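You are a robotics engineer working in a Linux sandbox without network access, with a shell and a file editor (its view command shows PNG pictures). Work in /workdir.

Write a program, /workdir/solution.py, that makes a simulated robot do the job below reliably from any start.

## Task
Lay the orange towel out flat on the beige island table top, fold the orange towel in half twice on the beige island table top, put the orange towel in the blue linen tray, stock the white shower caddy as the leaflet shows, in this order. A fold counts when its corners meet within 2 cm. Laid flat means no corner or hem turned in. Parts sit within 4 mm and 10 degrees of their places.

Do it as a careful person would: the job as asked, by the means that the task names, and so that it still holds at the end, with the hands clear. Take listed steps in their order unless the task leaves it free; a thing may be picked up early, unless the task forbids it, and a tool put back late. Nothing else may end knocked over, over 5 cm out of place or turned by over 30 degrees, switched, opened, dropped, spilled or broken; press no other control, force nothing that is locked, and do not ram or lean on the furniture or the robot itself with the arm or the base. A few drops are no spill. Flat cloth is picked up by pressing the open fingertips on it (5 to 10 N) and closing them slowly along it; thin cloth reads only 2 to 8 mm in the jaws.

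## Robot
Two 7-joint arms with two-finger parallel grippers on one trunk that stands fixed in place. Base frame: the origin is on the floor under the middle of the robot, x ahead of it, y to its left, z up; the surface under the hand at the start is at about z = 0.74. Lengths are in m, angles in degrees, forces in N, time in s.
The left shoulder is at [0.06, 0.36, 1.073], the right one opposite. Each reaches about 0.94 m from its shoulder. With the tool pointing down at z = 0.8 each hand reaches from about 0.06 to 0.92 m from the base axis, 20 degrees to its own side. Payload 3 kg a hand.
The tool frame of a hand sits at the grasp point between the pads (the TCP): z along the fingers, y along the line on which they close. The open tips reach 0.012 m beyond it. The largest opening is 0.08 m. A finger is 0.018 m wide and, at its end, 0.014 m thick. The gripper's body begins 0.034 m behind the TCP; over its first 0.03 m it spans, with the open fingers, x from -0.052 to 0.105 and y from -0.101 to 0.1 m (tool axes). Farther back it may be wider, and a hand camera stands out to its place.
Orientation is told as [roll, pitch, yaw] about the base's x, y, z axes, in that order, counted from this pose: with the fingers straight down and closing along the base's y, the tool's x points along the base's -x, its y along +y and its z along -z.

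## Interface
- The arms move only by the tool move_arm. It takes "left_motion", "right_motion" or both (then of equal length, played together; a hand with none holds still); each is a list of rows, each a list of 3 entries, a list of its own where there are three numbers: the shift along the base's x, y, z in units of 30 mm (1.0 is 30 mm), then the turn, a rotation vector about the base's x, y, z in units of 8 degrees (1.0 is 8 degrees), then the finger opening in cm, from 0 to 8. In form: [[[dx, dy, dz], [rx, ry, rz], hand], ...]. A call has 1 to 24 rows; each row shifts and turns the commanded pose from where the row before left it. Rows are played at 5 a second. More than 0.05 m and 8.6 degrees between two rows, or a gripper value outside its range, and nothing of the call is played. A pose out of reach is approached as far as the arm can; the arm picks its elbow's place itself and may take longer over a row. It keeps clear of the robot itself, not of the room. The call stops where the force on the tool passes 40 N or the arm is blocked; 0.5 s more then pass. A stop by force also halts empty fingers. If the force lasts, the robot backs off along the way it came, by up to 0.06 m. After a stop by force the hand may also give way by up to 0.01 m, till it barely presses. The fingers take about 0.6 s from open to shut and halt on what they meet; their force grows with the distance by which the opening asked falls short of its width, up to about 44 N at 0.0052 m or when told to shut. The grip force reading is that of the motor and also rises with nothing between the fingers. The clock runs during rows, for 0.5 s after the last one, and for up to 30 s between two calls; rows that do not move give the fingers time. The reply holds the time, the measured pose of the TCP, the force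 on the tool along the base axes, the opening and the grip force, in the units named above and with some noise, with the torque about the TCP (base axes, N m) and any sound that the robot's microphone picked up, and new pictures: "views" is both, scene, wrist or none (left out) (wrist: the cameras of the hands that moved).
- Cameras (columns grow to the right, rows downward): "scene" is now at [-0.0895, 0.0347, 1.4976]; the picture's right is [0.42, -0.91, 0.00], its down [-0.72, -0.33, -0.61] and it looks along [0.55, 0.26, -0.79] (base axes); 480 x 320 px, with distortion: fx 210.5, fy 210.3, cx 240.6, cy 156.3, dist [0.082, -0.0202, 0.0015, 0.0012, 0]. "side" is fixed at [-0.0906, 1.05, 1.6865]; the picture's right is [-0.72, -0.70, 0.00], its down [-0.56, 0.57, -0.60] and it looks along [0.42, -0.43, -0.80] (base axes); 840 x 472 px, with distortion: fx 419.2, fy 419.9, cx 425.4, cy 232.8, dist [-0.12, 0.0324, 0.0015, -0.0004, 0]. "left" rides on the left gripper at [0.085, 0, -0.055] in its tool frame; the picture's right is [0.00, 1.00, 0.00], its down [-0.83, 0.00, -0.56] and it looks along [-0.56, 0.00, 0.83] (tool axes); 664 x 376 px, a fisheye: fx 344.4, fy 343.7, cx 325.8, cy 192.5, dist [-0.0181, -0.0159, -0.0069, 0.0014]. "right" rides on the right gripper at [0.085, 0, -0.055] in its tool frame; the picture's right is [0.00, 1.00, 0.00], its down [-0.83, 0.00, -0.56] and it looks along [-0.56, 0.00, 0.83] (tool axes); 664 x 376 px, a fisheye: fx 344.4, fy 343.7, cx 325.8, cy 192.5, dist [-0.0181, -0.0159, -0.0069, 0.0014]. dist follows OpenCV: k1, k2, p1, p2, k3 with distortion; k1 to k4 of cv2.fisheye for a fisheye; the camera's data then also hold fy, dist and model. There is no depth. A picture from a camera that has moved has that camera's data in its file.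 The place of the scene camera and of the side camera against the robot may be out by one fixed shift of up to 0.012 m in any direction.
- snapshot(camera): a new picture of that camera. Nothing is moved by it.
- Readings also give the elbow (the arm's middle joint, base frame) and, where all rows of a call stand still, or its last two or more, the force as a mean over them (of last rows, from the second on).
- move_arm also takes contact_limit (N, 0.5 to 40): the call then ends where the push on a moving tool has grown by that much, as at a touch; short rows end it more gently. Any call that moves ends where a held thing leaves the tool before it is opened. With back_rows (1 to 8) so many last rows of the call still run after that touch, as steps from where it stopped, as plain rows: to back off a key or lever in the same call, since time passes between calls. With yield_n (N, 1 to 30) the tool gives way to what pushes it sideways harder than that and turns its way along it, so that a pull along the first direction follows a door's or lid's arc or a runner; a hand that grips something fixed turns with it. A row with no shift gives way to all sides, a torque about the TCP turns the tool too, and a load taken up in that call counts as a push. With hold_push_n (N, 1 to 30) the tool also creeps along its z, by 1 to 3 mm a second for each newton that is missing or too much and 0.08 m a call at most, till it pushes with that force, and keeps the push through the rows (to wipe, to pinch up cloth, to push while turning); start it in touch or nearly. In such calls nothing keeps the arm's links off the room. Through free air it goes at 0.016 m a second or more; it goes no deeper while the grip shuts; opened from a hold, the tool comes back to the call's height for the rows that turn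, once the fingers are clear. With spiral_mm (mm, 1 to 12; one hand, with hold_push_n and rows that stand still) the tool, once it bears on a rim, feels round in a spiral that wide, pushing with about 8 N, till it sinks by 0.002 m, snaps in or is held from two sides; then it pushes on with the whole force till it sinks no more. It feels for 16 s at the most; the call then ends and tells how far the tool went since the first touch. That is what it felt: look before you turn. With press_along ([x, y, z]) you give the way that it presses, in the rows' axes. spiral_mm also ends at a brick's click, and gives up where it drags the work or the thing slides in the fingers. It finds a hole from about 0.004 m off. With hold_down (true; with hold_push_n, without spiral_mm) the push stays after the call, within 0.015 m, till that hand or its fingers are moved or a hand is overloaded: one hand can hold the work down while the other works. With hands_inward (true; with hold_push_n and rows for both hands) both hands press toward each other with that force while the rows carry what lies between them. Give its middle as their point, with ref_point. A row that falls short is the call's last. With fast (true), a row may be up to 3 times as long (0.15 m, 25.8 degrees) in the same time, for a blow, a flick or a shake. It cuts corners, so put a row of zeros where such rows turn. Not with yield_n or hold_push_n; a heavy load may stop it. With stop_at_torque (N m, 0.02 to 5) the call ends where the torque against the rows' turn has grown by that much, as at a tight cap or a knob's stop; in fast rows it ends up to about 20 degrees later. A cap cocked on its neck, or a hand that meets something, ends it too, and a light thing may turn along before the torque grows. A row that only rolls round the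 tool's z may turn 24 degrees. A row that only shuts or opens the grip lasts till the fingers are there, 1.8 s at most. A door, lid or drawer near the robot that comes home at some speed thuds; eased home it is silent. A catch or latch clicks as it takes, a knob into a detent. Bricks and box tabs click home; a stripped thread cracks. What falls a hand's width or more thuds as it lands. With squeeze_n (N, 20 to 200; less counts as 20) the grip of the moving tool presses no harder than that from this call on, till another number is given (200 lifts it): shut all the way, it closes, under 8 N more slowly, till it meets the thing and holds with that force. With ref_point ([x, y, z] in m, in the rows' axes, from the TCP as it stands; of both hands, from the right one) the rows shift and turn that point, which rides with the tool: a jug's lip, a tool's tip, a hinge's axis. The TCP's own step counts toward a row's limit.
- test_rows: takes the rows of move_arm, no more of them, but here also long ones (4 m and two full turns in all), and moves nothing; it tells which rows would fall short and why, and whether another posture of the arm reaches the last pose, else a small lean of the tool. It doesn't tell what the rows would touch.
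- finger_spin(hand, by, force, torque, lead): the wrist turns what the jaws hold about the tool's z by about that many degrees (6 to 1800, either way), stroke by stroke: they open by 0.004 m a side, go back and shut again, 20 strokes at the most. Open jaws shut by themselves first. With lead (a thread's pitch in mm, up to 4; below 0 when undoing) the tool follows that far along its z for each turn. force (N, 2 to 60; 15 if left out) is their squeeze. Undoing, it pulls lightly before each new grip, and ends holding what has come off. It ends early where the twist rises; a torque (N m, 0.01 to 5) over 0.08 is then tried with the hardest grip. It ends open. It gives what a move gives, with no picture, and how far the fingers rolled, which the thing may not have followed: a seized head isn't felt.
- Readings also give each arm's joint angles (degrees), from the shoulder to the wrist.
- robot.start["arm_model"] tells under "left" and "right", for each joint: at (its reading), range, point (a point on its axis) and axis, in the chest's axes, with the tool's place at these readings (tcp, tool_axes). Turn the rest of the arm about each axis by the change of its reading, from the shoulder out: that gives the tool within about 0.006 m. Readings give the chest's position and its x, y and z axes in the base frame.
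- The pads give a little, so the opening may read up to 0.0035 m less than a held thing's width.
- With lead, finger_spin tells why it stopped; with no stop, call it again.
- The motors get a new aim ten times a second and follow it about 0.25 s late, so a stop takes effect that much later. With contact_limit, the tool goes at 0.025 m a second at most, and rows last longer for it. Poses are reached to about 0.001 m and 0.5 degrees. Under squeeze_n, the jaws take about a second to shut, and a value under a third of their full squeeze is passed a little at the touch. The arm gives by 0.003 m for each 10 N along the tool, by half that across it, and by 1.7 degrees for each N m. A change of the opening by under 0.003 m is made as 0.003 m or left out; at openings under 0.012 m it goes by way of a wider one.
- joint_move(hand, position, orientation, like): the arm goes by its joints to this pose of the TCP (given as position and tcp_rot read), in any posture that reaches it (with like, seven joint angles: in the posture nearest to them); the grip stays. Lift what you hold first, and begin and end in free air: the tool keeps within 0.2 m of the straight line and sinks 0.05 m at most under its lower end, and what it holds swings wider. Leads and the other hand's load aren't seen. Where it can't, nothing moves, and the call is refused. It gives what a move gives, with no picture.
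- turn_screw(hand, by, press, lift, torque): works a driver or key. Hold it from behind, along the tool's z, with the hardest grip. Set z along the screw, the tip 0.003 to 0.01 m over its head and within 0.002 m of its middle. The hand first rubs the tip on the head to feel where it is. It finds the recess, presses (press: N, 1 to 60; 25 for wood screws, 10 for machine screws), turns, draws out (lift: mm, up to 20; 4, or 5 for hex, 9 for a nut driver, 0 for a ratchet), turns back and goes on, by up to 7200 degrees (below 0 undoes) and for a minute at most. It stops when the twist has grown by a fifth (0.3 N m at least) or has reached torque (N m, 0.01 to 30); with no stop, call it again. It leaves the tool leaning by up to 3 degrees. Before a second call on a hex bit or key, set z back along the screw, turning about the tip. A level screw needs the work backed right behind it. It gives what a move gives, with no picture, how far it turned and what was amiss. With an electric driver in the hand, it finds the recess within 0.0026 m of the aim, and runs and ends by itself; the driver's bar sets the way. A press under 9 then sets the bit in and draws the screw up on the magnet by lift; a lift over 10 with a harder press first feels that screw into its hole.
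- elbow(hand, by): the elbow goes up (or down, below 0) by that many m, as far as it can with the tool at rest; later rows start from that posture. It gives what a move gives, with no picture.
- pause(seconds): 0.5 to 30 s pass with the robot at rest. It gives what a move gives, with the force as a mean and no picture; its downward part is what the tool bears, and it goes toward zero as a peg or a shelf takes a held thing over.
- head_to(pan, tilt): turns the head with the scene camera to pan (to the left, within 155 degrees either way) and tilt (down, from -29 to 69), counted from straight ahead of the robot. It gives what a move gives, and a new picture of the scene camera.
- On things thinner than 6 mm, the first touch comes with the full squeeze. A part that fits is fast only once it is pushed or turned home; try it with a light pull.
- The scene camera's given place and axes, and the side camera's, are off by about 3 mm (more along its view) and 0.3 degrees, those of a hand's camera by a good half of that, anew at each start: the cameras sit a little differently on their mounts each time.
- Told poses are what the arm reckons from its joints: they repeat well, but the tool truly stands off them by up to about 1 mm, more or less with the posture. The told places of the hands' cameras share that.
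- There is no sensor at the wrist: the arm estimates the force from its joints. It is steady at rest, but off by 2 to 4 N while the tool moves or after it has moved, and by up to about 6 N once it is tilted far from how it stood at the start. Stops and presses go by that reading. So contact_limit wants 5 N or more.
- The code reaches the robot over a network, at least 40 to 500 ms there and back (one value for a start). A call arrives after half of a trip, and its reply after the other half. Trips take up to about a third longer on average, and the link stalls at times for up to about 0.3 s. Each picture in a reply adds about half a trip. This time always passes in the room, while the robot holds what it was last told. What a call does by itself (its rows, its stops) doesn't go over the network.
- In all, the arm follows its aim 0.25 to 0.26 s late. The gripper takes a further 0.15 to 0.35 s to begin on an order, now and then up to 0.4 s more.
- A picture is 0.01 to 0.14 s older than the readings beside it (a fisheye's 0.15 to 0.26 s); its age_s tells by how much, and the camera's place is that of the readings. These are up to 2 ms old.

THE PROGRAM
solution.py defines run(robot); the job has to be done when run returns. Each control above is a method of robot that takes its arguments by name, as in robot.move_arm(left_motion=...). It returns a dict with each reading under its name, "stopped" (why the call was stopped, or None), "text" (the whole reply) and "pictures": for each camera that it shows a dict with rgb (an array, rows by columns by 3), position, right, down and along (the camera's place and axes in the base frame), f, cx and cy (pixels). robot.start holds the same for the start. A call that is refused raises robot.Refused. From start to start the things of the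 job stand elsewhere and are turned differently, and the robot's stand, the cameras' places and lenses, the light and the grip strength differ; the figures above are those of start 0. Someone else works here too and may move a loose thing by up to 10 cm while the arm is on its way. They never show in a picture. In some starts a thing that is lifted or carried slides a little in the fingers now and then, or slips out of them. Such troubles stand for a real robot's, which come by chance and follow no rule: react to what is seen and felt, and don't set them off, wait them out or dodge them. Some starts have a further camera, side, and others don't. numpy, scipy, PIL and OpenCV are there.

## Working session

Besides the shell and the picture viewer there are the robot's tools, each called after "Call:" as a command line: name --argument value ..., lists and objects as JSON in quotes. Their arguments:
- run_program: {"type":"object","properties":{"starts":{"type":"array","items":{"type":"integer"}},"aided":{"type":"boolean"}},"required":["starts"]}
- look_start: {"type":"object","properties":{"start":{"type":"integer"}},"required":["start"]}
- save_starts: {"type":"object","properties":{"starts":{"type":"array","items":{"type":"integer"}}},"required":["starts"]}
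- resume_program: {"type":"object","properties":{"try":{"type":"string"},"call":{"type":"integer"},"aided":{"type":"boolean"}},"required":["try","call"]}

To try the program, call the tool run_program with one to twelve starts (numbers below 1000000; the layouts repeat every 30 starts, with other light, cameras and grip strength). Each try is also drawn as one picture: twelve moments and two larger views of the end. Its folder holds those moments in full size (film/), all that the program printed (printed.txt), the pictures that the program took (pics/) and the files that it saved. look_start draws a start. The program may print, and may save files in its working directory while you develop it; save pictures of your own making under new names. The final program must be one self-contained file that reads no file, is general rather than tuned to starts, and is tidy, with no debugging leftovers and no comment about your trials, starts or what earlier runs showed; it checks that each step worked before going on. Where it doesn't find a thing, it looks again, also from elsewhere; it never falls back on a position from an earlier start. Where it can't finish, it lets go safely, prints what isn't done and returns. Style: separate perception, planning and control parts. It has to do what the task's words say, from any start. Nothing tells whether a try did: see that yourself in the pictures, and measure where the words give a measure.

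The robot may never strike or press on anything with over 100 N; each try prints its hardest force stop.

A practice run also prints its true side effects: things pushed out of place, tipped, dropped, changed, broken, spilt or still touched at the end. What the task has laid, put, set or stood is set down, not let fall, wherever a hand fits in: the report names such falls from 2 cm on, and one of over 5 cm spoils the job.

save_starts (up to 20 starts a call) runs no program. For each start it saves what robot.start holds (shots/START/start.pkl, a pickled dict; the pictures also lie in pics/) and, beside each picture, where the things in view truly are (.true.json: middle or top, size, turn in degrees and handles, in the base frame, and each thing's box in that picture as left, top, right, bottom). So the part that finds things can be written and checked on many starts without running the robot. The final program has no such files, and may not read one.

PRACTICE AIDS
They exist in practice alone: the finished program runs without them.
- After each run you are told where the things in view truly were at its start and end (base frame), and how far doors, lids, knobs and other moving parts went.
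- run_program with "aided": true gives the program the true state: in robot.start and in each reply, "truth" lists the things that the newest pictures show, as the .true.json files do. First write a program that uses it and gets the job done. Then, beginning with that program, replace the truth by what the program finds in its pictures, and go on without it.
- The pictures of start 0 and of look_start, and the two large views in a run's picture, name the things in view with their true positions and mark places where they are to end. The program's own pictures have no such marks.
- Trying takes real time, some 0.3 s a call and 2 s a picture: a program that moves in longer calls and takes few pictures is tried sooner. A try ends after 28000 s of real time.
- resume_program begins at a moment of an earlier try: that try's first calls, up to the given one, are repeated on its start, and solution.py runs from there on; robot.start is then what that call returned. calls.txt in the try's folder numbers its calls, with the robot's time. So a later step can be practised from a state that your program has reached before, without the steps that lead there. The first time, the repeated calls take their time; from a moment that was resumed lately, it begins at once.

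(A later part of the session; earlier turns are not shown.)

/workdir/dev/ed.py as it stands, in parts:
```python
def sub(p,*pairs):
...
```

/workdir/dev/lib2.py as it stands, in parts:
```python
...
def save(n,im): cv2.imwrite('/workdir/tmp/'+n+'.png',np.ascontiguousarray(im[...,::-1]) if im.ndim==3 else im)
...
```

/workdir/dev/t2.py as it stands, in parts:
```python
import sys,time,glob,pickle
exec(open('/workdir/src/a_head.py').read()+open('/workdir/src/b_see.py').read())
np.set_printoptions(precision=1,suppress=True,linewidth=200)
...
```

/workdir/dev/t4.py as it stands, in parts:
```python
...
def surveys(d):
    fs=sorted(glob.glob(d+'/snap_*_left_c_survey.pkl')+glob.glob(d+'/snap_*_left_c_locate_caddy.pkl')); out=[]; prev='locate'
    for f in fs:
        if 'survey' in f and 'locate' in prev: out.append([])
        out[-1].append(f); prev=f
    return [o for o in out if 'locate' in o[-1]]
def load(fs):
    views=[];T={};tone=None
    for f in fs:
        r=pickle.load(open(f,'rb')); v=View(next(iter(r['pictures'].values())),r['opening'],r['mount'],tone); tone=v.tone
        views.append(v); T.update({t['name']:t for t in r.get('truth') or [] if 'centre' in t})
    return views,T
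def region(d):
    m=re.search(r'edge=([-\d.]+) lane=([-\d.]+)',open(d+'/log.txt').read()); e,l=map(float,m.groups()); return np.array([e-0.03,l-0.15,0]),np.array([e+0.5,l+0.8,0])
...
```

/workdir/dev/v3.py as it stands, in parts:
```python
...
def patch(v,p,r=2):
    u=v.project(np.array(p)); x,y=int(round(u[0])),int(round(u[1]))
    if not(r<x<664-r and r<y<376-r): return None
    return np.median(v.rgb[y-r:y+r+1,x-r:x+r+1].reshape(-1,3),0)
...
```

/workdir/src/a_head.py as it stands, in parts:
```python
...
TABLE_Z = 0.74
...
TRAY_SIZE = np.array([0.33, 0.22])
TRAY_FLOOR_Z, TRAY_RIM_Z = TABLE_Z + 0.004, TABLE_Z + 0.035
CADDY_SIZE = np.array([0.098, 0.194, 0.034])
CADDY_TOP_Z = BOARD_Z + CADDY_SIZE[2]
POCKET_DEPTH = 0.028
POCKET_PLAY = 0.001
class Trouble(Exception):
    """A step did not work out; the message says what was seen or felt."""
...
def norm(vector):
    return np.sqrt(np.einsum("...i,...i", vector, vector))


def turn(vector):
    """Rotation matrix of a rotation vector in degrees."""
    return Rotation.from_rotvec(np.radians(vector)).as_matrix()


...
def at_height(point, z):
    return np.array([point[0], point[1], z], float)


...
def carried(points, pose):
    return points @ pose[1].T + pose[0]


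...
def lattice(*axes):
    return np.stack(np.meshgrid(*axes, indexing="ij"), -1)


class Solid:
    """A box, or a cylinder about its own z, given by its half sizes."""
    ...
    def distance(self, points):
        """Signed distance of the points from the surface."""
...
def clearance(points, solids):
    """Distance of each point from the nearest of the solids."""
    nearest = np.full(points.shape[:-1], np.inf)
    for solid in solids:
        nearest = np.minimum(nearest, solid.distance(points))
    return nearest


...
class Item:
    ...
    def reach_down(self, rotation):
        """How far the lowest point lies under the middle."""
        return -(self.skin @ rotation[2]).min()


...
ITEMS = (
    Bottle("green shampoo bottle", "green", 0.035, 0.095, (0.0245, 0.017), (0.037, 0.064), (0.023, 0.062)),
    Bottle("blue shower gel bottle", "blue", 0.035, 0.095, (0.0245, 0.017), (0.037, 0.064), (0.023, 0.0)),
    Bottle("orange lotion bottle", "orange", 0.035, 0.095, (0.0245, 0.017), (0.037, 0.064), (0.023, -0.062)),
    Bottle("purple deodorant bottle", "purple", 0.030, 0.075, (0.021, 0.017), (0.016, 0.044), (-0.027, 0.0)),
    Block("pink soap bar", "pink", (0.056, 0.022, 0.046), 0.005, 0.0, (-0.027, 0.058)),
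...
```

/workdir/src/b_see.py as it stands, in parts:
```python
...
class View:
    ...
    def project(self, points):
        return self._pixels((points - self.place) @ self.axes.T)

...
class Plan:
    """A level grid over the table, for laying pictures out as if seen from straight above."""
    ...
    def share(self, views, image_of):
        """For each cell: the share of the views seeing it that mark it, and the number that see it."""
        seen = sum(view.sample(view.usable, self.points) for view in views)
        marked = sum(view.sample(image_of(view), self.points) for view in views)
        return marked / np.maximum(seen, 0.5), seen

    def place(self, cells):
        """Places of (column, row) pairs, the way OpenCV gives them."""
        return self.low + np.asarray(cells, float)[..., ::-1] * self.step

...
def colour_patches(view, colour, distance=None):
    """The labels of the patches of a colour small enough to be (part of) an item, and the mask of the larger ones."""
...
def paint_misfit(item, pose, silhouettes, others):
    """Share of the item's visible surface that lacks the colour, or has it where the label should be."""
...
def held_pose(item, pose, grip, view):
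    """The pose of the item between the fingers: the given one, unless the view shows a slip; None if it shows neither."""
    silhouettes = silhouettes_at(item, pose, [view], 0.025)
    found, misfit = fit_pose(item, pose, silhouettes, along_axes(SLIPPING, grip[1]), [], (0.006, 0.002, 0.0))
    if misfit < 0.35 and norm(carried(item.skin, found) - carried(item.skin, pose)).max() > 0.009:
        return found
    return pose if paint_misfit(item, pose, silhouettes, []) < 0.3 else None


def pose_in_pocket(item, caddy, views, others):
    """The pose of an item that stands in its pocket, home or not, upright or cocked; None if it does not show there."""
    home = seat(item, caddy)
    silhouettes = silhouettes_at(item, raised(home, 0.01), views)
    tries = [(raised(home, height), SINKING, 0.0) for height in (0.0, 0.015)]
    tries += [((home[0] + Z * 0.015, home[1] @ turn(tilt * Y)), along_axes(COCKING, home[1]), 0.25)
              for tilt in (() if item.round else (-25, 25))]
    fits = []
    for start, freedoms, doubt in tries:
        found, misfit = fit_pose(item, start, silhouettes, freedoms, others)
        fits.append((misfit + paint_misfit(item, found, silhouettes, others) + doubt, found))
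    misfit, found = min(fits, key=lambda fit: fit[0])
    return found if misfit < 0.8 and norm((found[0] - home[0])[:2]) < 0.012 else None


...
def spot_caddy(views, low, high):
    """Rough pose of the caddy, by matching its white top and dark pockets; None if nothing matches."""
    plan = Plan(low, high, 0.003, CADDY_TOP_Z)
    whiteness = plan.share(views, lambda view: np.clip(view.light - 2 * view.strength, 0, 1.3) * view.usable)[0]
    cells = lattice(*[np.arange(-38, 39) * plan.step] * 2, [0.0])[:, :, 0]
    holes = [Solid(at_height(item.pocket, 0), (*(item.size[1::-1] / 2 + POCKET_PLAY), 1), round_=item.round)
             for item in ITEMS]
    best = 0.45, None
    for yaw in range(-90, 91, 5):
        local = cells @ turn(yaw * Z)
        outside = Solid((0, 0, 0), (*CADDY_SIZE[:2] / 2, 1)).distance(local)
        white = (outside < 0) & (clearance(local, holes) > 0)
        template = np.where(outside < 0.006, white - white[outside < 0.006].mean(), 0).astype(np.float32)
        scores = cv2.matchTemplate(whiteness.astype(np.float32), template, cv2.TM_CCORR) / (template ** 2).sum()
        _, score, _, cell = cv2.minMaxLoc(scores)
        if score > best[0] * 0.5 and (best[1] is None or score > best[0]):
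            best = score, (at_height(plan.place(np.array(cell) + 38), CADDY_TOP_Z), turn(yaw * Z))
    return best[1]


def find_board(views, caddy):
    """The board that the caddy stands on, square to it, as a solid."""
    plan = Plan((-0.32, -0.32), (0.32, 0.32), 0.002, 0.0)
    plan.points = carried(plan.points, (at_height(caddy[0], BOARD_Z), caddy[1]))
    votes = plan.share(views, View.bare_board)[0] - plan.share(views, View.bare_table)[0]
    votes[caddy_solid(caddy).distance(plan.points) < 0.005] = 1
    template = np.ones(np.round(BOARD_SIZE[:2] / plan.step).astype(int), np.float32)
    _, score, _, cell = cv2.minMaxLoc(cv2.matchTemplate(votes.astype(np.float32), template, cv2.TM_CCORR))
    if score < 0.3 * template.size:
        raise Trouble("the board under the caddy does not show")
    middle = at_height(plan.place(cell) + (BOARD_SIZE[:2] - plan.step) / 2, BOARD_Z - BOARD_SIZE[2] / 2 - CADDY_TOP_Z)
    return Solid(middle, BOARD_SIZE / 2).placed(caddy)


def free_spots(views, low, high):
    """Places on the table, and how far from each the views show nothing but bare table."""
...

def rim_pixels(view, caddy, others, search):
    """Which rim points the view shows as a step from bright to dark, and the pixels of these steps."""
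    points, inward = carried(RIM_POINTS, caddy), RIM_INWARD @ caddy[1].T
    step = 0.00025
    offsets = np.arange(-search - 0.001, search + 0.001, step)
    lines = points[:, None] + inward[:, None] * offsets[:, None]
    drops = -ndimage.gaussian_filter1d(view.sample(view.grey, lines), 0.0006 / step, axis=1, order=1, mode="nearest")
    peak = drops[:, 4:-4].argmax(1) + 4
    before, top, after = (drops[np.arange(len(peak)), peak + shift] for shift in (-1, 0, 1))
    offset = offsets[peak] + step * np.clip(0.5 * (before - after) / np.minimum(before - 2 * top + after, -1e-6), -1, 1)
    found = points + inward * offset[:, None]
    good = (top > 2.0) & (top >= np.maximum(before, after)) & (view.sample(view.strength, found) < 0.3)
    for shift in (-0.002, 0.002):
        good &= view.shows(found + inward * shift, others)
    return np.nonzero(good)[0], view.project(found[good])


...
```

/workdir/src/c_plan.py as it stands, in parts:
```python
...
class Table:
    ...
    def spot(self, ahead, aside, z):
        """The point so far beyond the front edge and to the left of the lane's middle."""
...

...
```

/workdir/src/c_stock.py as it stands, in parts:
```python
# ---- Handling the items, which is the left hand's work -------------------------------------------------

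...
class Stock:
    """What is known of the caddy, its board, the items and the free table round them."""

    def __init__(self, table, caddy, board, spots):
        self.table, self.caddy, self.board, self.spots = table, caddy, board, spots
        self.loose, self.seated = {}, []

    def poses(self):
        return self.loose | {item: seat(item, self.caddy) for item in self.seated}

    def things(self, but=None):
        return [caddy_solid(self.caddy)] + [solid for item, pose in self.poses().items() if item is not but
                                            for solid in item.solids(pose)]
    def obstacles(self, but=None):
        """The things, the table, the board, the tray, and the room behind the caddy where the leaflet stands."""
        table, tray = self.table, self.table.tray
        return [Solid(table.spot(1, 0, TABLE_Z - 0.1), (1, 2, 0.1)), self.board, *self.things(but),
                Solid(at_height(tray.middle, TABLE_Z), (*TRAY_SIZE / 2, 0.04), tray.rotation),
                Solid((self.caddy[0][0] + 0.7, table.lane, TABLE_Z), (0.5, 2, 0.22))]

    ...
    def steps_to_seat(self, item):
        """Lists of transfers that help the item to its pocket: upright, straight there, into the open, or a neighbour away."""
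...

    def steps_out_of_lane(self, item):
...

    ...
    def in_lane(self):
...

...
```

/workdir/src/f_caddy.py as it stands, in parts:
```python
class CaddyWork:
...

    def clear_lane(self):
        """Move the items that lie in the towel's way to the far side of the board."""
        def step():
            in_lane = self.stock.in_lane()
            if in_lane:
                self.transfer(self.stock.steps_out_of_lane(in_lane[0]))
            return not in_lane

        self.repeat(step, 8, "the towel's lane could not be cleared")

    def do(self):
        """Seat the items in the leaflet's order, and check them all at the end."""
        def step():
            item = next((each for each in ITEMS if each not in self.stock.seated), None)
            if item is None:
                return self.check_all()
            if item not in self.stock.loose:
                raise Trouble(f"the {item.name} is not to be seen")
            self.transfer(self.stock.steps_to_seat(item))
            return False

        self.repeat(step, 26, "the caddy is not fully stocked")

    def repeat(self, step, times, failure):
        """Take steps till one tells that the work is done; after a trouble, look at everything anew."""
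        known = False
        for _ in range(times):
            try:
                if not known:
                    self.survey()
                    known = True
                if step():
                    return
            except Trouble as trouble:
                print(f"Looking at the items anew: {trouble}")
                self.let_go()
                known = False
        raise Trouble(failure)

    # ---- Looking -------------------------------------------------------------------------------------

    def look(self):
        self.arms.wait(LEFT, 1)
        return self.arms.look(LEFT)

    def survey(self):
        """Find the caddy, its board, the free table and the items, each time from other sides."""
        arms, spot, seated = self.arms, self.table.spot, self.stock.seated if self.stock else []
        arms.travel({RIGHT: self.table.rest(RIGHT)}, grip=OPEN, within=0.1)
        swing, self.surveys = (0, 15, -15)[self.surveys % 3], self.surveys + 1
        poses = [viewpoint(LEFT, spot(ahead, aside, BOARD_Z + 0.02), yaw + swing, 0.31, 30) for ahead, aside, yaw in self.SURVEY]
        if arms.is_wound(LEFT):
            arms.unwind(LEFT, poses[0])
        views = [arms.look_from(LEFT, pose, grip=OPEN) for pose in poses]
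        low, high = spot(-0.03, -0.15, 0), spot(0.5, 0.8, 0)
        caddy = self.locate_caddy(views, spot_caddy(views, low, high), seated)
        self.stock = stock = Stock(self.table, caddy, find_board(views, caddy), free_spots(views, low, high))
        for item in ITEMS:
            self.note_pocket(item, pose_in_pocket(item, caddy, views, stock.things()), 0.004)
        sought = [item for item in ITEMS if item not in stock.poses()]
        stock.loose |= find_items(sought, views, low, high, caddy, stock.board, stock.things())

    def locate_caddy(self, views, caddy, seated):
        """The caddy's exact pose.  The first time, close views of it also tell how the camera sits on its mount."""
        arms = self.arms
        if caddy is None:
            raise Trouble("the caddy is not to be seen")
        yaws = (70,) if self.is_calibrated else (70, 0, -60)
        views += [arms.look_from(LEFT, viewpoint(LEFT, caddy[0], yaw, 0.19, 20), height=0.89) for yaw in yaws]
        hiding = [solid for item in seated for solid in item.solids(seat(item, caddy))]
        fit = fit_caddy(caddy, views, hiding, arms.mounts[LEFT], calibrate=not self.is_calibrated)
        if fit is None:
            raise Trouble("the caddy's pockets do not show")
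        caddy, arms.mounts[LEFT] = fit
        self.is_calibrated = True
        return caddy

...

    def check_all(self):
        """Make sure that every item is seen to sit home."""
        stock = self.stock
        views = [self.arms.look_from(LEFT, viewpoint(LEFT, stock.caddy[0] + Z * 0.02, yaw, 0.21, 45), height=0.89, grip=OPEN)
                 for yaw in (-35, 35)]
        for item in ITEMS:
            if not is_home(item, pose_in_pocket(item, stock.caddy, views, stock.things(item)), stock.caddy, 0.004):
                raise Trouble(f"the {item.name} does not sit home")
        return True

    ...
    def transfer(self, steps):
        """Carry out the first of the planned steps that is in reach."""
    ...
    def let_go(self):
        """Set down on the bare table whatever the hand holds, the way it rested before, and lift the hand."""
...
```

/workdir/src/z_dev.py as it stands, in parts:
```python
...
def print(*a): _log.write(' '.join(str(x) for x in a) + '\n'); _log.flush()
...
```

```bash
cd /workdir; cat src/e_towel.py; cat dev/ed.py dev/t4.py dev/cf.sh dev/fl.sh
```

```text
class TowelWork:
    """Laying the towel flat, folding it and putting it in the tray."""

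    LAYER = 0.004
    PINCHES = {1: (0.055, 8), 2: (0.065, 14), 4: (OPEN, 22)}  # by layers: the opening and the push in N

    def __init__(self, arms, table):
        self.arms, self.table, self.spot = arms, table, table.spot

    def do(self):
        """Lay the towel flat, fold it twice and put it in the tray; where a step fails, begin again."""
        for _ in range(4):
            sheet = self.lay_flat()
            try:
                half = self.turn_quarter(self.fold(sheet, layers=1, aside=0.0))
                return self.put_in_tray(self.fold(half, layers=2, aside=-0.015))
            except Trouble as trouble:
                print(f"Beginning again with the towel: {trouble}")
                self.gather()
        raise Trouble("the towel could not be folded and put in the tray")

    # ---- Small skills --------------------------------------------------------------------------------

    def look(self, near, distance=0.48, z=TABLE_Z + 0.004):
        """The towel's outline from above, by the hand that gets the steeper view."""
        arms = self.arms
        for hand in INWARD:
            if arms.is_wound(hand):
                arms.unwind(hand, self.table.rest(hand))
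        for _ in range(3):
            poses = {hand: viewpoint(hand, at_height(near, z), 90 * side, distance) for hand, side in INWARD.items()}
            handicap = {LEFT: float(near[1] < self.table.lane - 0.12), RIGHT: 0.1}
            hand = min(poses, key=lambda either: INWARD[either] * poses[either][1][1, 2] + handicap[either])
            if norm((arms.place(OTHER[hand]) - poses[hand][0])[:2]) < 0.25:
                arms.travel({OTHER[hand]: self.table.rest(OTHER[hand])}, grip=OPEN, within=0.1)
            arms.travel({hand: poses[hand], OTHER[hand]: self.table.rest(OTHER[hand])}, grip=OPEN, within=0.1)
            outline = Outline(arms.look(hand), "orange", z)
            if not outline.hidden.any() or norm((outline.middle - near)[:2]) < 0.04:
                break
            near = outline.middle
        return outline

    def pinch(self, poses, layers=1):
        """Press the open fingertips on the cloth and close them along it, till they hold all its layers."""
        arms, hands, (opening, push) = self.arms, list(poses), self.PINCHES[layers]
        poses = {hand: (at_height(place, self.pressing_height(layers)), rotation) for hand, (place, rotation) in poses.items()}
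        arms.travel({hand: raised(pose, 0.06) for hand, pose in poses.items()}, height=0.88, grip=opening, within=0.012)
        for attempt in range(3):
            arms.move({hand: raised(pose, 0.025) for hand, pose in poses.items()}, grip=opening, within=0.015)
            arms.move(poses, contact_limit=12)
            arms.fingers(hands, [opening] * (2 + layers) + [SHUT] * 2, hold_push_n=push + 3 * attempt)
            if all(arms.opening(hand) > (layers - 0.1) * self.LAYER - 0.0008 * (layers == 1) for hand in hands):
                return
            arms.fingers(hands, [SHUT, opening, opening], hold_push_n=push)
            opening = min(OPEN, opening + 0.008)
        arms.move({hand: raised(arms.pose(hand), 0.05) for hand in hands})
        raise Trouble("the fingers did not get hold of the cloth")

    def pressing_height(self, layers):
        return TABLE_Z + 0.0135 + layers * 0.0046

    def check_layers(self, hands, layers):
        if any(self.arms.opening(hand) < (layers - 0.45) * self.LAYER for hand in hands):
            raise Trouble("a layer of the towel slipped out of the fingers")

    def pinch_corner(self, hand, corner):
        """Pinch a corner, turned from its bisector as far as it takes to keep clear of the other hand."""
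        for change in (0, 20, -20, 40, -40):
            grasp = corner_grasp(hand, corner, change)
            if self.arms.reaches(hand, [raised(grasp, height) for height in (0.16, 0.13, 0.1, 0.07, 0.04, 0.01)]):
                return self.pinch({hand: grasp})
        raise Trouble(f"the {hand} hand cannot get at the corner")

    def release(self, hands, openings=(0.04,)):
        self.arms.fingers(hands, openings)
        self.arms.move({hand: raised(self.arms.pose(hand), 0.08) for hand in hands}, within=0.05)

    def stretch(self, goal):
        """Move the hands apart till the cloth between them is taut; returns their distance."""
        self.arms.move(goal, contact_limit=5, within=0.05)
        return norm(self.arms.place(LEFT) - self.arms.place(RIGHT))

    def slide(self, start, end, yaw, turn_by=0.0, layers=1):
        """Press the open fingertips on the cloth and take it along over the table."""
        arms = self.arms
        start, end = (at_height(place, self.pressing_height(layers)) for place in (start, end))
        hand = min(INWARD, key=lambda either: strain(either, (end, tool())) + 0.01 * (either == RIGHT))
        yaw = min(yaw, yaw - 180, yaw + 180, key=lambda either: abs(either + turn_by / 2 - middle_yaw(hand, end)))
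        first = (start, tool(yaw) if turn_by else pressing(hand, end, yaw, 0)[1])
        arms.travel({hand: raised(first, 0.06), OTHER[hand]: self.table.rest(OTHER[hand])}, height=0.88, grip=OPEN)
        arms.follow(hand, raised(first, 0.012), first)
        arms.fingers([hand], [OPEN] * 3, hold_push_n=7)
        arms.follow(hand, (at_height(end, arms.place(hand)[2]), turn(turn_by * Z) @ first[1]), step=0.01, hold_push_n=7)
        arms.follow(hand, raised(arms.pose(hand), 0.08), within=0.05)

    def gather(self):
        """Lay whatever cloth the hands hold down in the lane, and let go."""
        arms = self.arms
        hands = [hand for hand in INWARD if arms.holds(hand)]
        for hand in set(INWARD) - set(hands):
            arms.fingers([hand], [OPEN])
            arms.unwind(hand, self.table.rest(hand))
        if hands:
            def goal(ahead, z):
                middle = self.spot(ahead, 0, z)
                return apart(middle, 0.2) if len(hands) == 2 else {hands[0]: eased(hands[0], middle, 90 * INWARD[hands[0]])}

            arms.move({hand: raised(arms.pose(hand), max(0.0, 1.0 - arms.place(hand)[2])) for hand in hands},
                      goal(0.25, 1.25), goal(0.3, 1.15), goal(0.12, 0.80), within=0.1)
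            self.release(hands)

    # ---- Laying it flat ------------------------------------------------------------------------------

    def lay_flat(self):
        """Draw the towel up over the table's edge by a short hem till it lies flat; returns its rectangle.

        A corner that was pinched on the wrong face comes out twisted.  The trailing corners come out
        clean, though, and by way of them the far corners get clean too.
        """
        outline = None
        for _ in range(10):
            try:
                outline = outline or self.look(self.spot(0.24, 0.02, 0))
                sheet, near_hem = flat_sheet(outline), short_hem(outline, 0, self.table)
                if sheet:
                    return sheet
                if near_hem:
                    self.take_corners(near_hem, -45)
                    self.lay_toward_robot()
                    outline = self.look(self.spot(0.16, 0, 0))
                far_hem = short_hem(outline, 180, self.table)
                if far_hem:
                    self.take_corners(far_hem, 45)
                else:
                    self.take_short_hem(self.take_diagonal(outline))
                self.draw_over_edge(45 if far_hem else (45, 0))
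                outline = self.pull_in()
            except Trouble as trouble:
                print(f"Laying the towel flat, once more: {trouble}")
                self.gather()
                outline = None
        raise Trouble("the towel could not be laid flat")

    def take_diagonal(self, outline):
        """Pick the towel up and pass it from hand to hand by its lowest corner, till they hold a diagonal."""
        arms = self.arms
        holder, corner = first_hold(outline, self.table)
        arms.travel({OTHER[holder]: self.table.rest(OTHER[holder])})
        self.pinch_corner(holder, corner)
        for _ in range(4):
            length = self.take_lowest_corner(holder)
            arms.move({hand: raised(arms.pose(hand), 0.04 if hand == holder else 0.12) for hand in INWARD})
            if length > 0.48:
                return length
            arms.move(apart(self.spot(0.16, -0.06, 1.15), min(0.3, length - 0.1)), within=0.05)
            arms.fingers([holder], [OPEN])
            arms.follow(holder, raised(arms.pose(holder), 0.05), self.table.rest(holder), within=0.05)
            holder = OTHER[holder]
        raise Trouble("the towel does not come to hang by a corner")

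    def take_lowest_corner(self, holder):
        """Trail the hanging towel's end on the table and pinch it; returns how far down it hung."""
        arms, spot, taker, away = self.arms, self.spot, OTHER[holder], -INWARD[holder]
        yaw, aside = -90 * away, -0.015 - 0.095 * away
        arms.follow(holder, raised(arms.pose(holder), 0.06))
        arms.move({holder: eased(holder, spot(0.2, -0.03, max(1.0, arms.place(holder)[2])), lean_and_yaw(holder, arms.pose(holder))[1]),
                   taker: arms.pose(taker)},
                  {holder: eased(holder, spot(0.16, aside, 1.33), yaw), taker: viewpoint(taker, spot(0.16, aside, 0.92), -yaw, 0.42, 75)},
                  within=0.06)
        arms.wait(holder, 4)
        length = hanging_length(arms.look(taker), arms.place(holder))
        held = spot(0.16, aside + (0.16 + 0.38 * length) * away, TABLE_Z + max(0.12, length - 0.18))
        arms.follow(holder, eased(holder, spot(0.16, aside, TABLE_Z + length + 0.03), yaw), eased(holder, held, yaw), step=0.03)
        view = arms.look_from(taker, viewpoint(taker, spot(0.16, aside + 0.06 * away, TABLE_Z), -yaw, 0.31, 20))
        tails = [corner for corner in Outline(view, "orange", TABLE_Z + 0.005).corners()
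                 if (held - corner.tip)[1] * away > 0.08 and self.table.is_free(corner.tip)]
        if not tails:
            raise Trouble("the trailing corner does not show")
        self.pinch_corner(taker, min(tails, key=lambda corner: corner.tip[1] * away + 0.0008 * corner.flaw))
        return length

    def take_short_hem(self, length):
        """Lay the stretched diagonal down so that the free corners spread out, and take the nearer one."""
        arms, spot = self.arms, self.spot

        def diagonal(ahead, z, size, aside=-0.27, yaw=90):
            end = spot(ahead, aside, z)
            return {RIGHT: eased(RIGHT, end, yaw), LEFT: eased(LEFT, end + turn(20 * X) @ Y * size, -90)}

        arms.move(diagonal(0.30, 1.03, length - 0.08, -0.25))
        size = self.stretch(diagonal(0.30, 1.02, length + 0.06, -0.32)) - 0.02
        if size < 0.45:
            raise Trouble("the hands do not hold the two ends of a diagonal")
        arms.move(diagonal(0.39, 0.97, size), diagonal(0.38, 0.92, size), diagonal(0.28, 0.81, size),
                  diagonal(0.15, 0.80, size, yaw=60), step=0.03, within=0.05)
        held = arms.place(RIGHT)
        arms.follow(LEFT, eased(LEFT, spot(0.12, 0.18, 0.90), -90), eased(LEFT, spot(0.10, 0.15, 0.84), -90))
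        self.release([LEFT], [0.06])
        view = arms.look_from(LEFT, viewpoint(LEFT, spot(0.27, -0.05, TABLE_Z), -90, 0.34, 20), grip=OPEN)
        flaps = [corner for corner in Outline(view, "orange", TABLE_Z + 0.004).corners() if self.table.is_free(corner.tip)
                 and corner.tip[0] > held[0] + 0.05 and abs(norm((corner.tip - held)[:2]) - 0.25) < 0.055]
        if not flaps:
            raise Trouble("the corner next to the held one does not show")
        self.pinch_corner(LEFT, flaps[0])
        arms.move({hand: raised(arms.pose(hand), 0.05) for hand in INWARD}, apart(spot(0.22, -0.14, 0.95), 0.22, 25),
                  apart(spot(0.2, -0.09, 1.1), 0.19, 30), within=0.05)

    def take_corners(self, hem, splay):
        arms = self.arms
        self.pinch({hand: corner_grasp(hand, corner) for hand, corner in hem.items()})
        gap = norm(arms.place(LEFT) - arms.place(RIGHT))
        arms.move({hand: raised(arms.pose(hand), 0.05) for hand in hem}, apart(self.spot(0.18, 0, 1.0), gap - 0.02, splay), within=0.05)

    def hang(self, splay):
        """Let the towel hang from the hem between the hands, and pull that hem taut; returns the hands' distance."""
        self.arms.move(apart(self.spot(0.18, 0, 1.27), 0.19, splay), within=0.05)
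        self.arms.wait(LEFT, 3)
        gap = self.stretch(apart(self.spot(0.18, 0, 1.27), 0.32, splay)) - 0.006
        if gap > 0.29:
            raise Trouble("the hands do not hold the two ends of a short hem")
        return gap

    def lay_toward_robot(self):
        """Trail the free hem over the table, so that it lies straight with its corners in reach of both hands."""
        gap = self.hang(-30)
        self.arms.move(apart(self.spot(0.42, 0, 1.23), gap, -30), within=0.1)
        self.arms.move(*(apart(self.spot(ahead, 0, z), gap, -30) for ahead, z in
                         ((0.34, 1.185), (0.12, 1.12), (0.04, 1.0), (0.03, 0.88), (0.06, 0.79))), step=0.03, within=0.05)
        self.release(list(INWARD))

    def draw_over_edge(self, splay):
        """Hang the towel before the table and draw it up over the front edge, which smooths it."""
        arms, spot, gap = self.arms, self.spot, self.hang(splay)
        arms.move(apart(spot(-0.04, 0, 1.27), gap, splay), step=0.03)
        arms.wait(LEFT, 3)
        farthest = max(ahead for ahead in np.arange(0.2, 0.44, 0.01)
                       if all(pose[1][2, 2] < -0.99 for pose in apart(spot(ahead, 0, 0.765), gap, splay).values()))
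        arc = [spot(radius * np.cos(np.radians(angle)), 0, TABLE_Z + radius * np.sin(np.radians(angle)))
               for angle, radius in ((95, 0.32), (70, 0.29), (45, 0.28), (22, 0.28))]
        arms.move(*(apart(middle, gap, splay) for middle in (*arc, spot(farthest - 0.03, 0, 0.78), spot(farthest, 0, 0.76))), step=0.03)
        arms.fingers(list(INWARD), [SHUT] * 2, hold_push_n=4)
        arms.move({hand: (arms.place(hand) - Y * side * 0.004, arms.pose(hand)[1]) for hand, side in INWARD.items()},
                  grip=0.055, step=0.002, hold_push_n=4)
        self.release(list(INWARD), [0.055])

    def pull_in(self):
        """Slide the towel on till none of it hangs over the front edge; returns its outline."""
        edge, lane = self.table.edge, self.table.lane
        reach = max(x for x in np.arange(0.4, 1.0, 0.01) for hand in INWARD
                    if not strain(hand, (np.array([x, lane, 0.755]), tool(0, -20))))
        for _ in range(4):
            outline = self.look(self.spot(0.24, 0, 0))
            far = np.percentile(outline.points[:, 0], 88)
            if outline.points[:, 0].min() > edge + 0.004 or far > edge + TOWEL_LENGTH + 0.03:
                break
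            shift = max(0.02, edge + TOWEL_LENGTH + 0.02 - far)
            x = min(far - 0.05, reach - shift)
            across = outline.points[np.abs(outline.points[:, 0] - x) < 0.02, 1]
            self.slide(np.array([x, (across.min() + across.max()) / 2, 0]), np.array([x + shift, lane, 0]), 0)
        return outline

    # ---- Folding it ----------------------------------------------------------------------------------

    def fold(self, sheet, layers, aside):
        """Pinch up the middle line, let both halves hang before the table and draw them up over its edge."""
        arms, spot, hands = self.arms, self.spot, list(INWARD)
        half, gap = sheet.size[0] / 2, max(0.178, sheet.size[1] - 0.056)
        middle = sheet.middle - sheet.rotation[:, 0] * 0.0005 * layers
        self.pinch(along_crease(at_height(middle, 0.76), gap, yaw=sheet.yaw), layers)
        top, low, pitch = TABLE_Z + half + 0.04, 0.828, 50

        def crease(ahead, z, angle):
            return along_crease(spot(ahead, aside, z), gap, angle)

        arms.move(along_crease(at_height(middle, 0.85), gap, yaw=sheet.yaw), crease(middle[0] - self.table.edge, top, 0),
                  crease(0.07, top, 30), step=0.03)
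        self.check_layers(hands, layers)
        arms.move(crease(-0.03, top, pitch), crease(-0.03, low + 0.01, pitch), step=0.035)
        arms.move(*(crease(ahead, low, pitch) for ahead in np.linspace(0.015, half + 0.02, 4)), step=0.02)
        self.check_layers(hands, layers)
        arms.move(crease(half + 0.06, 0.785, 20), crease(half + 0.085, 0.768 + 0.004 * layers, 10), step=0.03)
        arms.fingers(hands, [0.03])
        arms.move(crease(half + 0.125, 0.775 + 0.004 * layers, 10), crease(half + 0.135, 0.86, 10), step=0.02, within=0.05)
        size = (half + 0.0125 * (layers - 1), sheet.size[1] + 0.003)
        return self.measure(spot(half / 2 + 0.085, aside, 0), size, 2 * layers)

    def turn_quarter(self, sheet):
        """Turn the once folded towel so that its hems point to the tray."""
        self.slide(sheet.middle, self.spot(0.2, 0.02, 0), sheet.yaw - 90, 90 - sheet.yaw, layers=2)
        return self.measure(self.spot(0.2, 0.02, 0), (TOWEL_WIDTH - 0.005, TOWEL_LENGTH / 2 + 0.002), layers=2)

    def measure(self, near, size, layers, slack=0.008):
        return folded_sheet(self.look(near, 0.38, TABLE_Z + self.LAYER * (layers / 2 + 0.5)), np.array(size), slack)

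    # ---- Putting it away -----------------------------------------------------------------------------

    def put_in_tray(self, stack):
        """Take all four layers at the hems and draw the stack over the tray's front wall."""
        arms, inward = self.arms, stack.rotation[:, 1]
        grip = stack.middle - inward * (stack.size[1] / 2 - 0.06)
        arms.travel({LEFT: self.table.rest(LEFT)})
        tray = survey_table(arms, [self.table.tray.middle[:2]]).tray
        self.pinch({RIGHT: pressing(RIGHT, grip, stack.yaw, 0)}, layers=4)

        def over_tray(ahead, z):
            return eased(RIGHT, at_height(tray.middle + tray.rotation[:, 0] * ahead, z), tray.yaw + 90)

        arms.follow(RIGHT, (at_height(grip + inward * 0.03, 0.86), arms.pose(RIGHT)[1]),
                    eased(RIGHT, at_height(grip + inward * 0.06, 0.98), stack.yaw), step=0.035)
        self.check_layers([RIGHT], 4)
        arms.follow(RIGHT, over_tray(-0.12, 0.98), over_tray(-0.215, 0.98), over_tray(-0.215, 0.86), step=0.035)
        arms.follow(RIGHT, over_tray(-0.19, 0.835), over_tray(-0.13, 0.825), over_tray(-0.06, 0.80), over_tray(0.078, 0.795), step=0.025)
        arms.follow(RIGHT, over_tray(0.076, 0.775), step=0.01)
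        arms.fingers([RIGHT], [SHUT] * 3, hold_push_n=15)
        arms.open_aside(RIGHT, OPEN, -0.025 * tray.rotation[:, 0], hold_push_n=15)
        self.release([RIGHT], [OPEN])
        stack = self.measure(tray.middle, stack.size[::-1], layers=6, slack=0.012)
        if Solid(tray.middle, (*TRAY_SIZE / 2, 1), tray.rotation).distance(stack.corners).max() > 0:
            raise Trouble("the towel hangs over the tray's rim")


def sub(p,*pairs):
    p='/workdir/src/'+p; s=open(p).read()
    for a,b in pairs:
        if isinstance(a,tuple):
            assert s.count(a[0])==1,(a[0],s.count(a[0]))
            i=s.index(a[0]); j=s.index(a[1],i+1) if a[1] else len(s); s=s[:i]+b+s[j:]
        else:
            assert s.count(a)==1,(a,s.count(a)); s=s.replace(a,b)
    open(p,'w').write(s)
# t4.py RUN [starts] : redo every survey of a run offline; print only faults
from lib2 import *
import types
def surveys(d):
    fs=sorted(glob.glob(d+'/snap_*_left_c_survey.pkl')+glob.glob(d+'/snap_*_left_c_locate_caddy.pkl')); out=[]; prev='locate'
    for f in fs:
        if 'survey' in f and 'locate' in prev: out.append([])
        out[-1].append(f); prev=f
    return [o for o in out if 'locate' in o[-1]]
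def load(fs):
    views=[];T={};tone=None
    for f in fs:
        r=pickle.load(open(f,'rb')); v=View(next(iter(r['pictures'].values())),r['opening'],r['mount'],tone); tone=v.tone
        views.append(v); T.update({t['name']:t for t in r.get('truth') or [] if 'centre' in t})
    return views,T
def region(d):
    m=re.search(r'edge=([-\d.]+) lane=([-\d.]+)',open(d+'/log.txt').read()); e,l=map(float,m.groups()); return np.array([e-0.03,l-0.15,0]),np.array([e+0.5,l+0.8,0])
if __name__=='__main__':
  for d in sorted(glob.glob(f'/workdir/runs/{sys.argv[1]}_start*'),key=lambda d:int(d.split('start')[1])):
    s=d.split('start')[1]
    if len(sys.argv)>2 and s not in sys.argv[2].split(','): continue
    low,high=region(d)
    for k,fs in enumerate(surveys(d)):
        views,T=load(fs); t0=time.time(); c=spot_caddy(views[:6],low,high)
        seated=[i for i in ITEMS if i.name in T and norm(T[i.name]['centre']-seat(i,c)[0])<0.008]
        fit=fit_caddy(c,views,[x for i in seated for x in i.solids(seat(i,c))],views[0].__dict__.get('m',pickle.load(open(fs[0],'rb'))['mount']),calibrate=k==0)
        if not fit: print(s,k,'NO CADDY'); continue
        c=fit[0]; msg=''
        try: b=find_board(views,c); msg+=f' board{((b.centre-c[0])[:2]*1e3+[86,15]).round()}'
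        except Trouble: msg+=' NOBOARD'
        msg+=''.join(' FALSEPOCKET '+i.colour for i in ITEMS if i not in seated and pose_in_pocket(i,c,views,[caddy_solid(c)]))
        found=find_items([i for i in ITEMS if i not in seated],views,low,high,c,b,[caddy_solid(c)]+[x for i in seated for x in i.solids(seat(i,c))])
        for i in ITEMS:
            if i in seated: h=pose_in_pocket(i,c,views,[caddy_solid(c)]); msg+=f' h{i.colour[0]}={h and round((h[0]-seat(i,c)[0])[2]*1e3,1)}'
            elif i not in found: msg+=f' MISSING {i.colour}'
            elif i.name in T and norm(found[i][0]-T[i.name]['centre'])>0.0025: msg+=f" {i.colour}{((found[i][0]-T[i.name]['centre'])*1e3).round(1)}t{T[i.name]['tilt']}"
        print(s,k,msg,f'{time.time()-t0:.0f}s',flush=True)
#!/bin/bash
# cf.sh RUN [starts] : one-line caddy flow
for d in $(ls -d runs/$1_start* | sort -V); do s=${d##*start}; if [ -n "$2" ] && [[ ",$2," != *",$s,"* ]]; then continue; fi
echo -n "$s: "; grep -hE "^> (survey|insert|stand|check_all)|^(Looking|Not done|While)|Error|^END|spiral" $d/log.txt | sed -E 's/real=.*//; s/> survey.*/S/; s/> insert (...).*/\1/; s/> stand (...).*/(\1)/; s/> check_all.*/CHECK/; s/Looking at the items anew: (.{1,70}).*/[\1]/; s/.*spiral_mm.*/~spiral/' | tr '\n' ' '; echo; done
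#!/bin/bash
# fl.sh RUN [starts] : one-line flow of each try
for d in $(ls -d runs/$1_start* | sort -V); do s=${d##*start}; if [ -n "$2" ] && [[ ",$2," != *",$s,"* ]]; then continue; fi
echo -n "$s: "; grep -hE "^> (take_diagonal|take_corners|lay_toward_robot|draw_over_edge|fold|turn_quarter|put_in_tray|take_lowest_corner)|^(Laying|Beginning)|^< lay_flat|Error|^END" $d/log.txt | sed -E 's/real=.*//; s/> take_diagonal.*/DIAG/; s/> take_lowest.*/low/; s/> take_corners.*/corners/; s/> lay_toward.*/trail/; s/> draw_over.*/draw/; s/> fold.*/FOLD/; s/> turn_q.*/turn/; s/> put_in.*/TRAY/; s/< lay_flat.*/FLAT/; s/(Laying the towel flat, once more|Beginning again with the towel): (.{1,60}).*/[\2]/' | tr '\n' ' '; echo; done
```

```bash
cd /workdir/dev; cat lib2.py; cat > t7.py <<'E'
# spot_caddy scores for each survey
from t4 import *
def scores(views, low, high):
    plan = Plan(low, high, 0.003, CADDY_TOP_Z)
    whiteness = plan.share(views, lambda view: np.clip(view.light - 2 * view.strength, 0, 1.3) * view.usable)[0]
    cells = lattice(*[np.arange(-38, 39) * plan.step] * 2, [0.0])[:, :, 0]
    holes = [Solid(at_height(item.pocket, 0), (*(item.size[1::-1] / 2 + POCKET_PLAY), 1), round_=item.round) for item in ITEMS]
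    out=[]
    for yaw in range(-90, 91, 5):
        local = cells @ turn(yaw * Z)
        outside = Solid((0, 0, 0), (*CADDY_SIZE[:2] / 2, 1)).distance(local)
        white = (outside < 0) & (clearance(local, holes) > 0)
        template = np.where(outside < 0.006, white - white[outside < 0.006].mean(), 0).astype(np.float32)
        sc = cv2.matchTemplate(whiteness.astype(np.float32), template, cv2.TM_CCORR) / (template ** 2).sum()
        _, score, _, cell = cv2.minMaxLoc(sc)
        out.append((round(score,3),yaw,plan.place(np.array(cell)+38).round(3).tolist()))
    out.sort(reverse=True); b=out[0]
    other=next((o for o in out if np.hypot(*(np.array(o[2])-b[2]))>0.02 or abs(o[1]-b[1])>20),None)
    return b,other
for d in sorted(glob.glob(f'/workdir/runs/{sys.argv[1]}_start*'),key=lambda d:int(d.split('start')[1])):
    s=d.split('start')[1]; low,high=region(d)
    fs=sorted(glob.glob(d+'/snap_*_left_c_survey.pkl'))
    for k in range(0,len(fs),6):
        if k==0 and s not in('146',): continue
        views,T=load(fs[k:k+6]); n=sum(1 for i in ITEMS if i.name in T and abs(T[i.name]['centre'][2]-(CADDY_TOP_Z-POCKET_DEPTH+i.height/2))<0.002)
        print(s,k//6,n,*scores(views,low,high),T['white shower caddy']['centre'],flush=True)
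E
python t7.py 042
```

```text
import sys,time,glob,pickle,re
exec(''.join(open(f).read() for f in sorted(glob.glob('/workdir/src/[a-c]_*.py'))))
np.set_printoptions(precision=3,suppress=True,linewidth=200)
def save(n,im): cv2.imwrite('/workdir/tmp/'+n+'.png',np.ascontiguousarray(im[...,::-1]) if im.ndim==3 else im)
def L(f,mount=None):
    r=pickle.load(open(f,'rb')); m=mount if mount is not None else r.get('mount'); m=np.zeros(6) if m is None else m
    v=View(next(iter(r['pictures'].values())),r.get('opening') or 0.08,m); v.rec=r
    return v,{t['name']:t for t in r.get('truth') or [] if 'centre' in t}
from sheet import tile
112 1 5 (0.252, 0, [0.708, 0.351]) (0.118, 20, [0.687, 0.338]) [0.71, 0.35, 0.767]
121 1 0 (0.414, 0, [0.562, 0.7]) (0.154, 20, [0.541, 0.688]) [0.561, 0.7, 0.767]
121 2 1 (0.388, 0, [0.559, 0.7]) (0.156, 20, [0.541, 0.688]) [0.561, 0.7, 0.767]
121 3 2 (0.334, 0, [0.559, 0.7]) (0.144, 20, [0.541, 0.688]) [0.561, 0.7, 0.767]
123 1 0 (0.505, 0, [0.559, 0.7]) (0.189, -15, [0.544, 0.586]) [0.561, 0.7, 0.767]
123 2 0 (0.502, 0, [0.559, 0.7]) (0.185, -15, [0.544, 0.586]) [0.561, 0.7, 0.767]
123 3 0 (0.511, 0, [0.559, 0.7]) (0.188, -15, [0.544, 0.586]) [0.561, 0.7, 0.767]
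125 1 0 (0.337, 0, [0.612, 0.7]) (0.131, -90, [0.486, 0.268]) [0.611, 0.7, 0.767]
125 2 1 (0.315, 0, [0.612, 0.7]) (0.128, -80, [0.687, 0.796]) [0.611, 0.7, 0.767]
128 1 2 (0.322, 0, [0.609, 0.65]) (0.145, 20, [0.591, 0.641]) [0.611, 0.65, 0.767]
134 1 6 (0.263, 0, [0.562, 0.701]) (0.123, 20, [0.538, 0.689]) [0.561, 0.7, 0.767]
138 1 6 (0.257, 0, [0.61, 0.65]) (0.122, 20, [0.586, 0.638]) [0.611, 0.65, 0.767]
138 2 6 (0.258, 0, [0.61, 0.65]) (0.117, -80, [0.691, 0.746]) [0.611, 0.65, 0.767]
138 3 6 (0.272, 0, [0.61, 0.65]) (0.117, 20, [0.586, 0.638]) [0.611, 0.65, 0.767]
146 0 0 (0.306, 0, [0.712, 0.353]) (0.124, 20, [0.691, 0.341]) [0.711, 0.35, 0.767]
146 1 5 (0.225, 0, [0.712, 0.35]) (0.114, -90, [0.688, -0.079]) [0.711, 0.35, 0.767]
146 2 5 (0.233, 0, [0.712, 0.35]) (0.108, 20, [0.775, 0.053]) [0.711, 0.35, 0.767]
```

```bash
cd /workdir/dev; cat > e1.py <<'E'
from ed import sub
sub('b_see.py',
 ('"""Rough pose of the caddy, by matching its white top and dark pockets; None if nothing matches."""','"""Rough pose of the caddy: the one that best matches its white top and dark pockets."""'),
 ("    best = 0.45, None\n","    matches = []\n"),
 (("        if score > best[0] * 0.5","def find_board"),
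  """        matches.append((score, (at_height(plan.place(np.array(cell) + 38), CADDY_TOP_Z), turn(yaw * Z))))
    return max(matches, key=lambda match: match[0])[1]


"""),
 (("    if misfit < 0.35 and norm(carried(item.skin, found)","    return pose if paint_misfit"),
  """    if misfit < 0.35:
        return found if norm(carried(item.skin, found) - carried(item.skin, pose)).max() > 0.009 else pose
"""),
 ("""        fits.append((misfit + paint_misfit(item, found, silhouettes, others) + doubt, found))
    misfit, found = min(fits""","""        if not doubt or found[0][2] - item.reach_down(found[1]) > CADDY_TOP_Z - POCKET_DEPTH - 0.002:
            fits.append((misfit + paint_misfit(item, found, silhouettes, others) + doubt, found))
    misfit, found = min(fits"""),
 ("def rim_pixels(","""def find_heap(views, low, high):
    \"\"\"The crumpled towel, as posts that stand where the views agree on a large orange patch.\"\"\"
    plan = Plan(low, high, 0.025, TABLE_Z + 0.02)
    share, seen = plan.share(views, lambda view: colour_patches(view, "orange")[1])
    return [Solid(place, (0.018, 0.018, 0.03), round_=True) for place in plan.points[(share > 0.7) & (seen > 1.5)]]


def rim_pixels("""))
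sub('c_stock.py',
 ('''    """What is known of the caddy, its board, the items and the free table round them."""

    def __init__(self, table, caddy, board, spots):
        self.table, self.caddy, self.board, self.spots = table, caddy, board, spots''',
 '''    """What is known of the caddy, its board, the items, the towel and the free table round them."""

    def __init__(self, table, caddy, board, heap, spots):
        self.table, self.caddy, self.board, self.heap, self.spots = table, caddy, board, heap, spots'''),
 (('''        """The things, the table, the board, the tray, and''','''                Solid(at_height(tray.middle, TABLE_Z)'''),
 '''        """The things, the table, the board, the towel, the tray, and the room behind the caddy where the leaflet stands."""
        table, tray, things = self.table, self.table.tray, self.things()
        heap = [post for post in self.heap if clearance(post.centre, things) > 0.045]
        return [Solid(table.spot(1, 0, TABLE_Z - 0.1), (1, 2, 0.1)), self.board, *self.things(but), *heap,
'''))
sub('f_caddy.py',
 ("self.stock = stock = Stock(self.table, caddy, find_board(views, caddy), free_spots(views, low, high))",
  "self.stock = stock = Stock(self.table, caddy, find_board(views, caddy), find_heap(views, low, high),\n                                   free_spots(views, low, high))"),
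 ("""        if caddy is None:
            raise Trouble("the caddy is not to be seen")
""",""),
 (("    def check_all(self):","    # ---- Handling"),""),
 (("    def clear_lane(self):","    # ---- Looking"),
 '''    def clear_lane(self):
        """Move the items that lie in the towel's way to the far side of the board."""
        self.work_off(lambda: self.stock.in_lane(), lambda item: self.stock.steps_out_of_lane(item), 10)

    def do(self):
        """Seat the items in the leaflet's order."""
        self.work_off(lambda: [item for item in ITEMS if item not in self.stock.seated],
                      lambda item: self.stock.steps_to_seat(item), 30)

    def work_off(self, waiting, steps_for, most):
        """Handle the waiting items till a fresh survey shows none; after a trouble, look at everything anew."""
        known, failure = False, "the table could not be surveyed"
        for _ in range(most):
            try:
                if not known or not waiting():
                    self.survey()
                    known = True
                    if not waiting():
                        return
                item = waiting()[0]
                failure = f"the {item.name} is not where it should be"
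                if item not in self.stock.loose:
                    raise Trouble(f"the {item.name} is not to be seen")
                self.transfer(steps_for(item))
            except Trouble as trouble:
                print(f"Looking at the items anew: {trouble}")
                self.let_go()
                known = False
        raise Trouble(failure)

'''))
sub('a_head.py',("TRAY_FLOOR_Z, TRAY_RIM_Z = TABLE_Z + 0.004, TABLE_Z + 0.035","TRAY_RIM_Z = TABLE_Z + 0.035"))
E
python e1.py; cat p1.py | head -40; cat > t8.py <<'E'
from t4 import *
ims=[]
for s in sys.argv[2].split(','):
    d=glob.glob(f'/workdir/runs/{sys.argv[1]}_start{s}')[0]; low,high=region(d)
    views,T=load(surveys(d)[0]); t0=time.time(); posts=find_heap(views,low,high); print(s,len(posts),time.time()-t0,T['orange towel'].get('top_z'))
    for v in (views[0],views[3]):
        im=v.rgb.copy()
        for p in posts: cv2.circle(im,tuple(v.project(p.centre).astype(int).tolist()),3,(0,0,255),-1)
        ims.append(im)
save('a',np.vstack([np.hstack(ims[i:i+2]) for i in range(0,len(ims),2)]))
E
python t8.py 042 123,121
```

```text
from lib2 import *
import json,types
def layout(s):
    T={}
    for f in glob.glob(f'/workdir/shots/{s}/pics/*.true.json'):
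        j=json.load(open(f)); j=j if isinstance(j,list) else j.get('things',j)
        T.update({t['name']:t for t in j if 'centre' in t})
    off={2:(.05,0),5:(.05,0),17:(.05,0),4:(0,.05),13:(0,.05),8:(.05,-.05),18:(.05,-.05),20:(.05,-.05),24:(.05,-.05),10:(.1,-.05),23:(.1,-.05),21:(.05,-.1)}.get(s,(.15,-.35) if s in(7,22,26,27,29) else (0,0)); o=np.array([*off,0])
    tray=types.SimpleNamespace(middle=o+[0.49,0.015,0.775],rotation=np.eye(3),corners=np.array([o+[0.3,0.125,0]]))
    table=Table(0.282+o[0],tray); caddy=(o+[0.561,0.7,CADDY_TOP_Z],np.eye(3)); board=Solid(o+[0.475,0.685,0.745],BOARD_SIZE/2)
    P=lattice(np.arange(0.3,0.78,0.02),np.arange(0.14,1.08,0.02),[TABLE_Z]).reshape(-1,3)
    R=np.minimum.reduce([P[:,0]-0.282,1.08-P[:,1],0.77-P[:,0],P[:,1]-0.125,Solid((0.76,0.92,0.74),(0.16,0.11,1)).distance(P)])
    st=Stock(table,caddy,board,(P+o,R))
    for it in ITEMS:
        t=T[it.name]; c=np.array(t['centre']); Rz=turn(t['yaw']*Z)
        if t['tilt']==90: rot=Rz@turn(90*X)
        elif t['tilt']:
            away=unit((c-board.centre-np.clip(c-board.centre,-board.half+0.02,board.half-0.02))*(1,1,0)); ax=Rz[:,0]*np.sign(Rz[:,0]@away); rot=turn(np.cross(Z,ax)*t['tilt'])@Rz
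        else: rot=Rz
        st.loose[it]=(c,rot)
    return st
def ang(p): return np.round(Rotation.from_matrix(p[1]@tool()).as_euler('xyz',degrees=True)).astype(int).tolist()
def show(st,tr,dt):
    end=compose(tr.drop,inverse(tr.grasp.pose)); it=tr.item; se=norm(end[0]-seat(it,st.caddy)[0])<0.02
    g=lambda p,pl: room(carried(hand_points(tr.grasp.width+pl),p),st.obstacles(it))*1e3
    txt=f"{it.colour[:3]} c{tr.cost:.1f} g{(tr.grasp.pose[0]*1e3).round().astype(int).tolist()}{tr.grasp.cost:.1f} pick{ang(tr.pick)} r{g(tr.pick,PICK_PLAY):.0f} drop{ang(tr.drop)} r{g(tr.drop,DROP_PLAY):.0f} "+(f"d{(end[0]-seat(it,st.caddy)[0])[2]*1e3:.0f}" if se else f"-> {end[0][:2]} up{end[1][2,2]:.2f}")+f" {dt:.1f}s"
    was=is_upright(st.loose[it])
    if se: del st.loose[it]; st.seated.append(it)
    else: st.loose[it]=resting(it,end[0],levelled(it,end[1]),TABLE_Z)
    if not(se and was and tr.cost<(6 if it.round else 16)) or len(sys.argv)==2: print('   ',txt.replace(', ',','))
if __name__=='__main__':
  print([len(grasps(i)) for i in ITEMS])
  for s in map(int,sys.argv[1:]):
    st=layout(s); print(s); T0=time.time()
    for it in st.in_lane():
        t0=time.time(); tr=next((l for l in st.steps_out_of_lane(it) if l),None)
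        if tr: show(st,tr[0],time.time()-t0)
        else: print('   NO PARK',it.colour)
    for it in ITEMS:
        for k in range(5):
123 44 0.03067469596862793 0.806
121 38 0.01837897300720215 0.806
```

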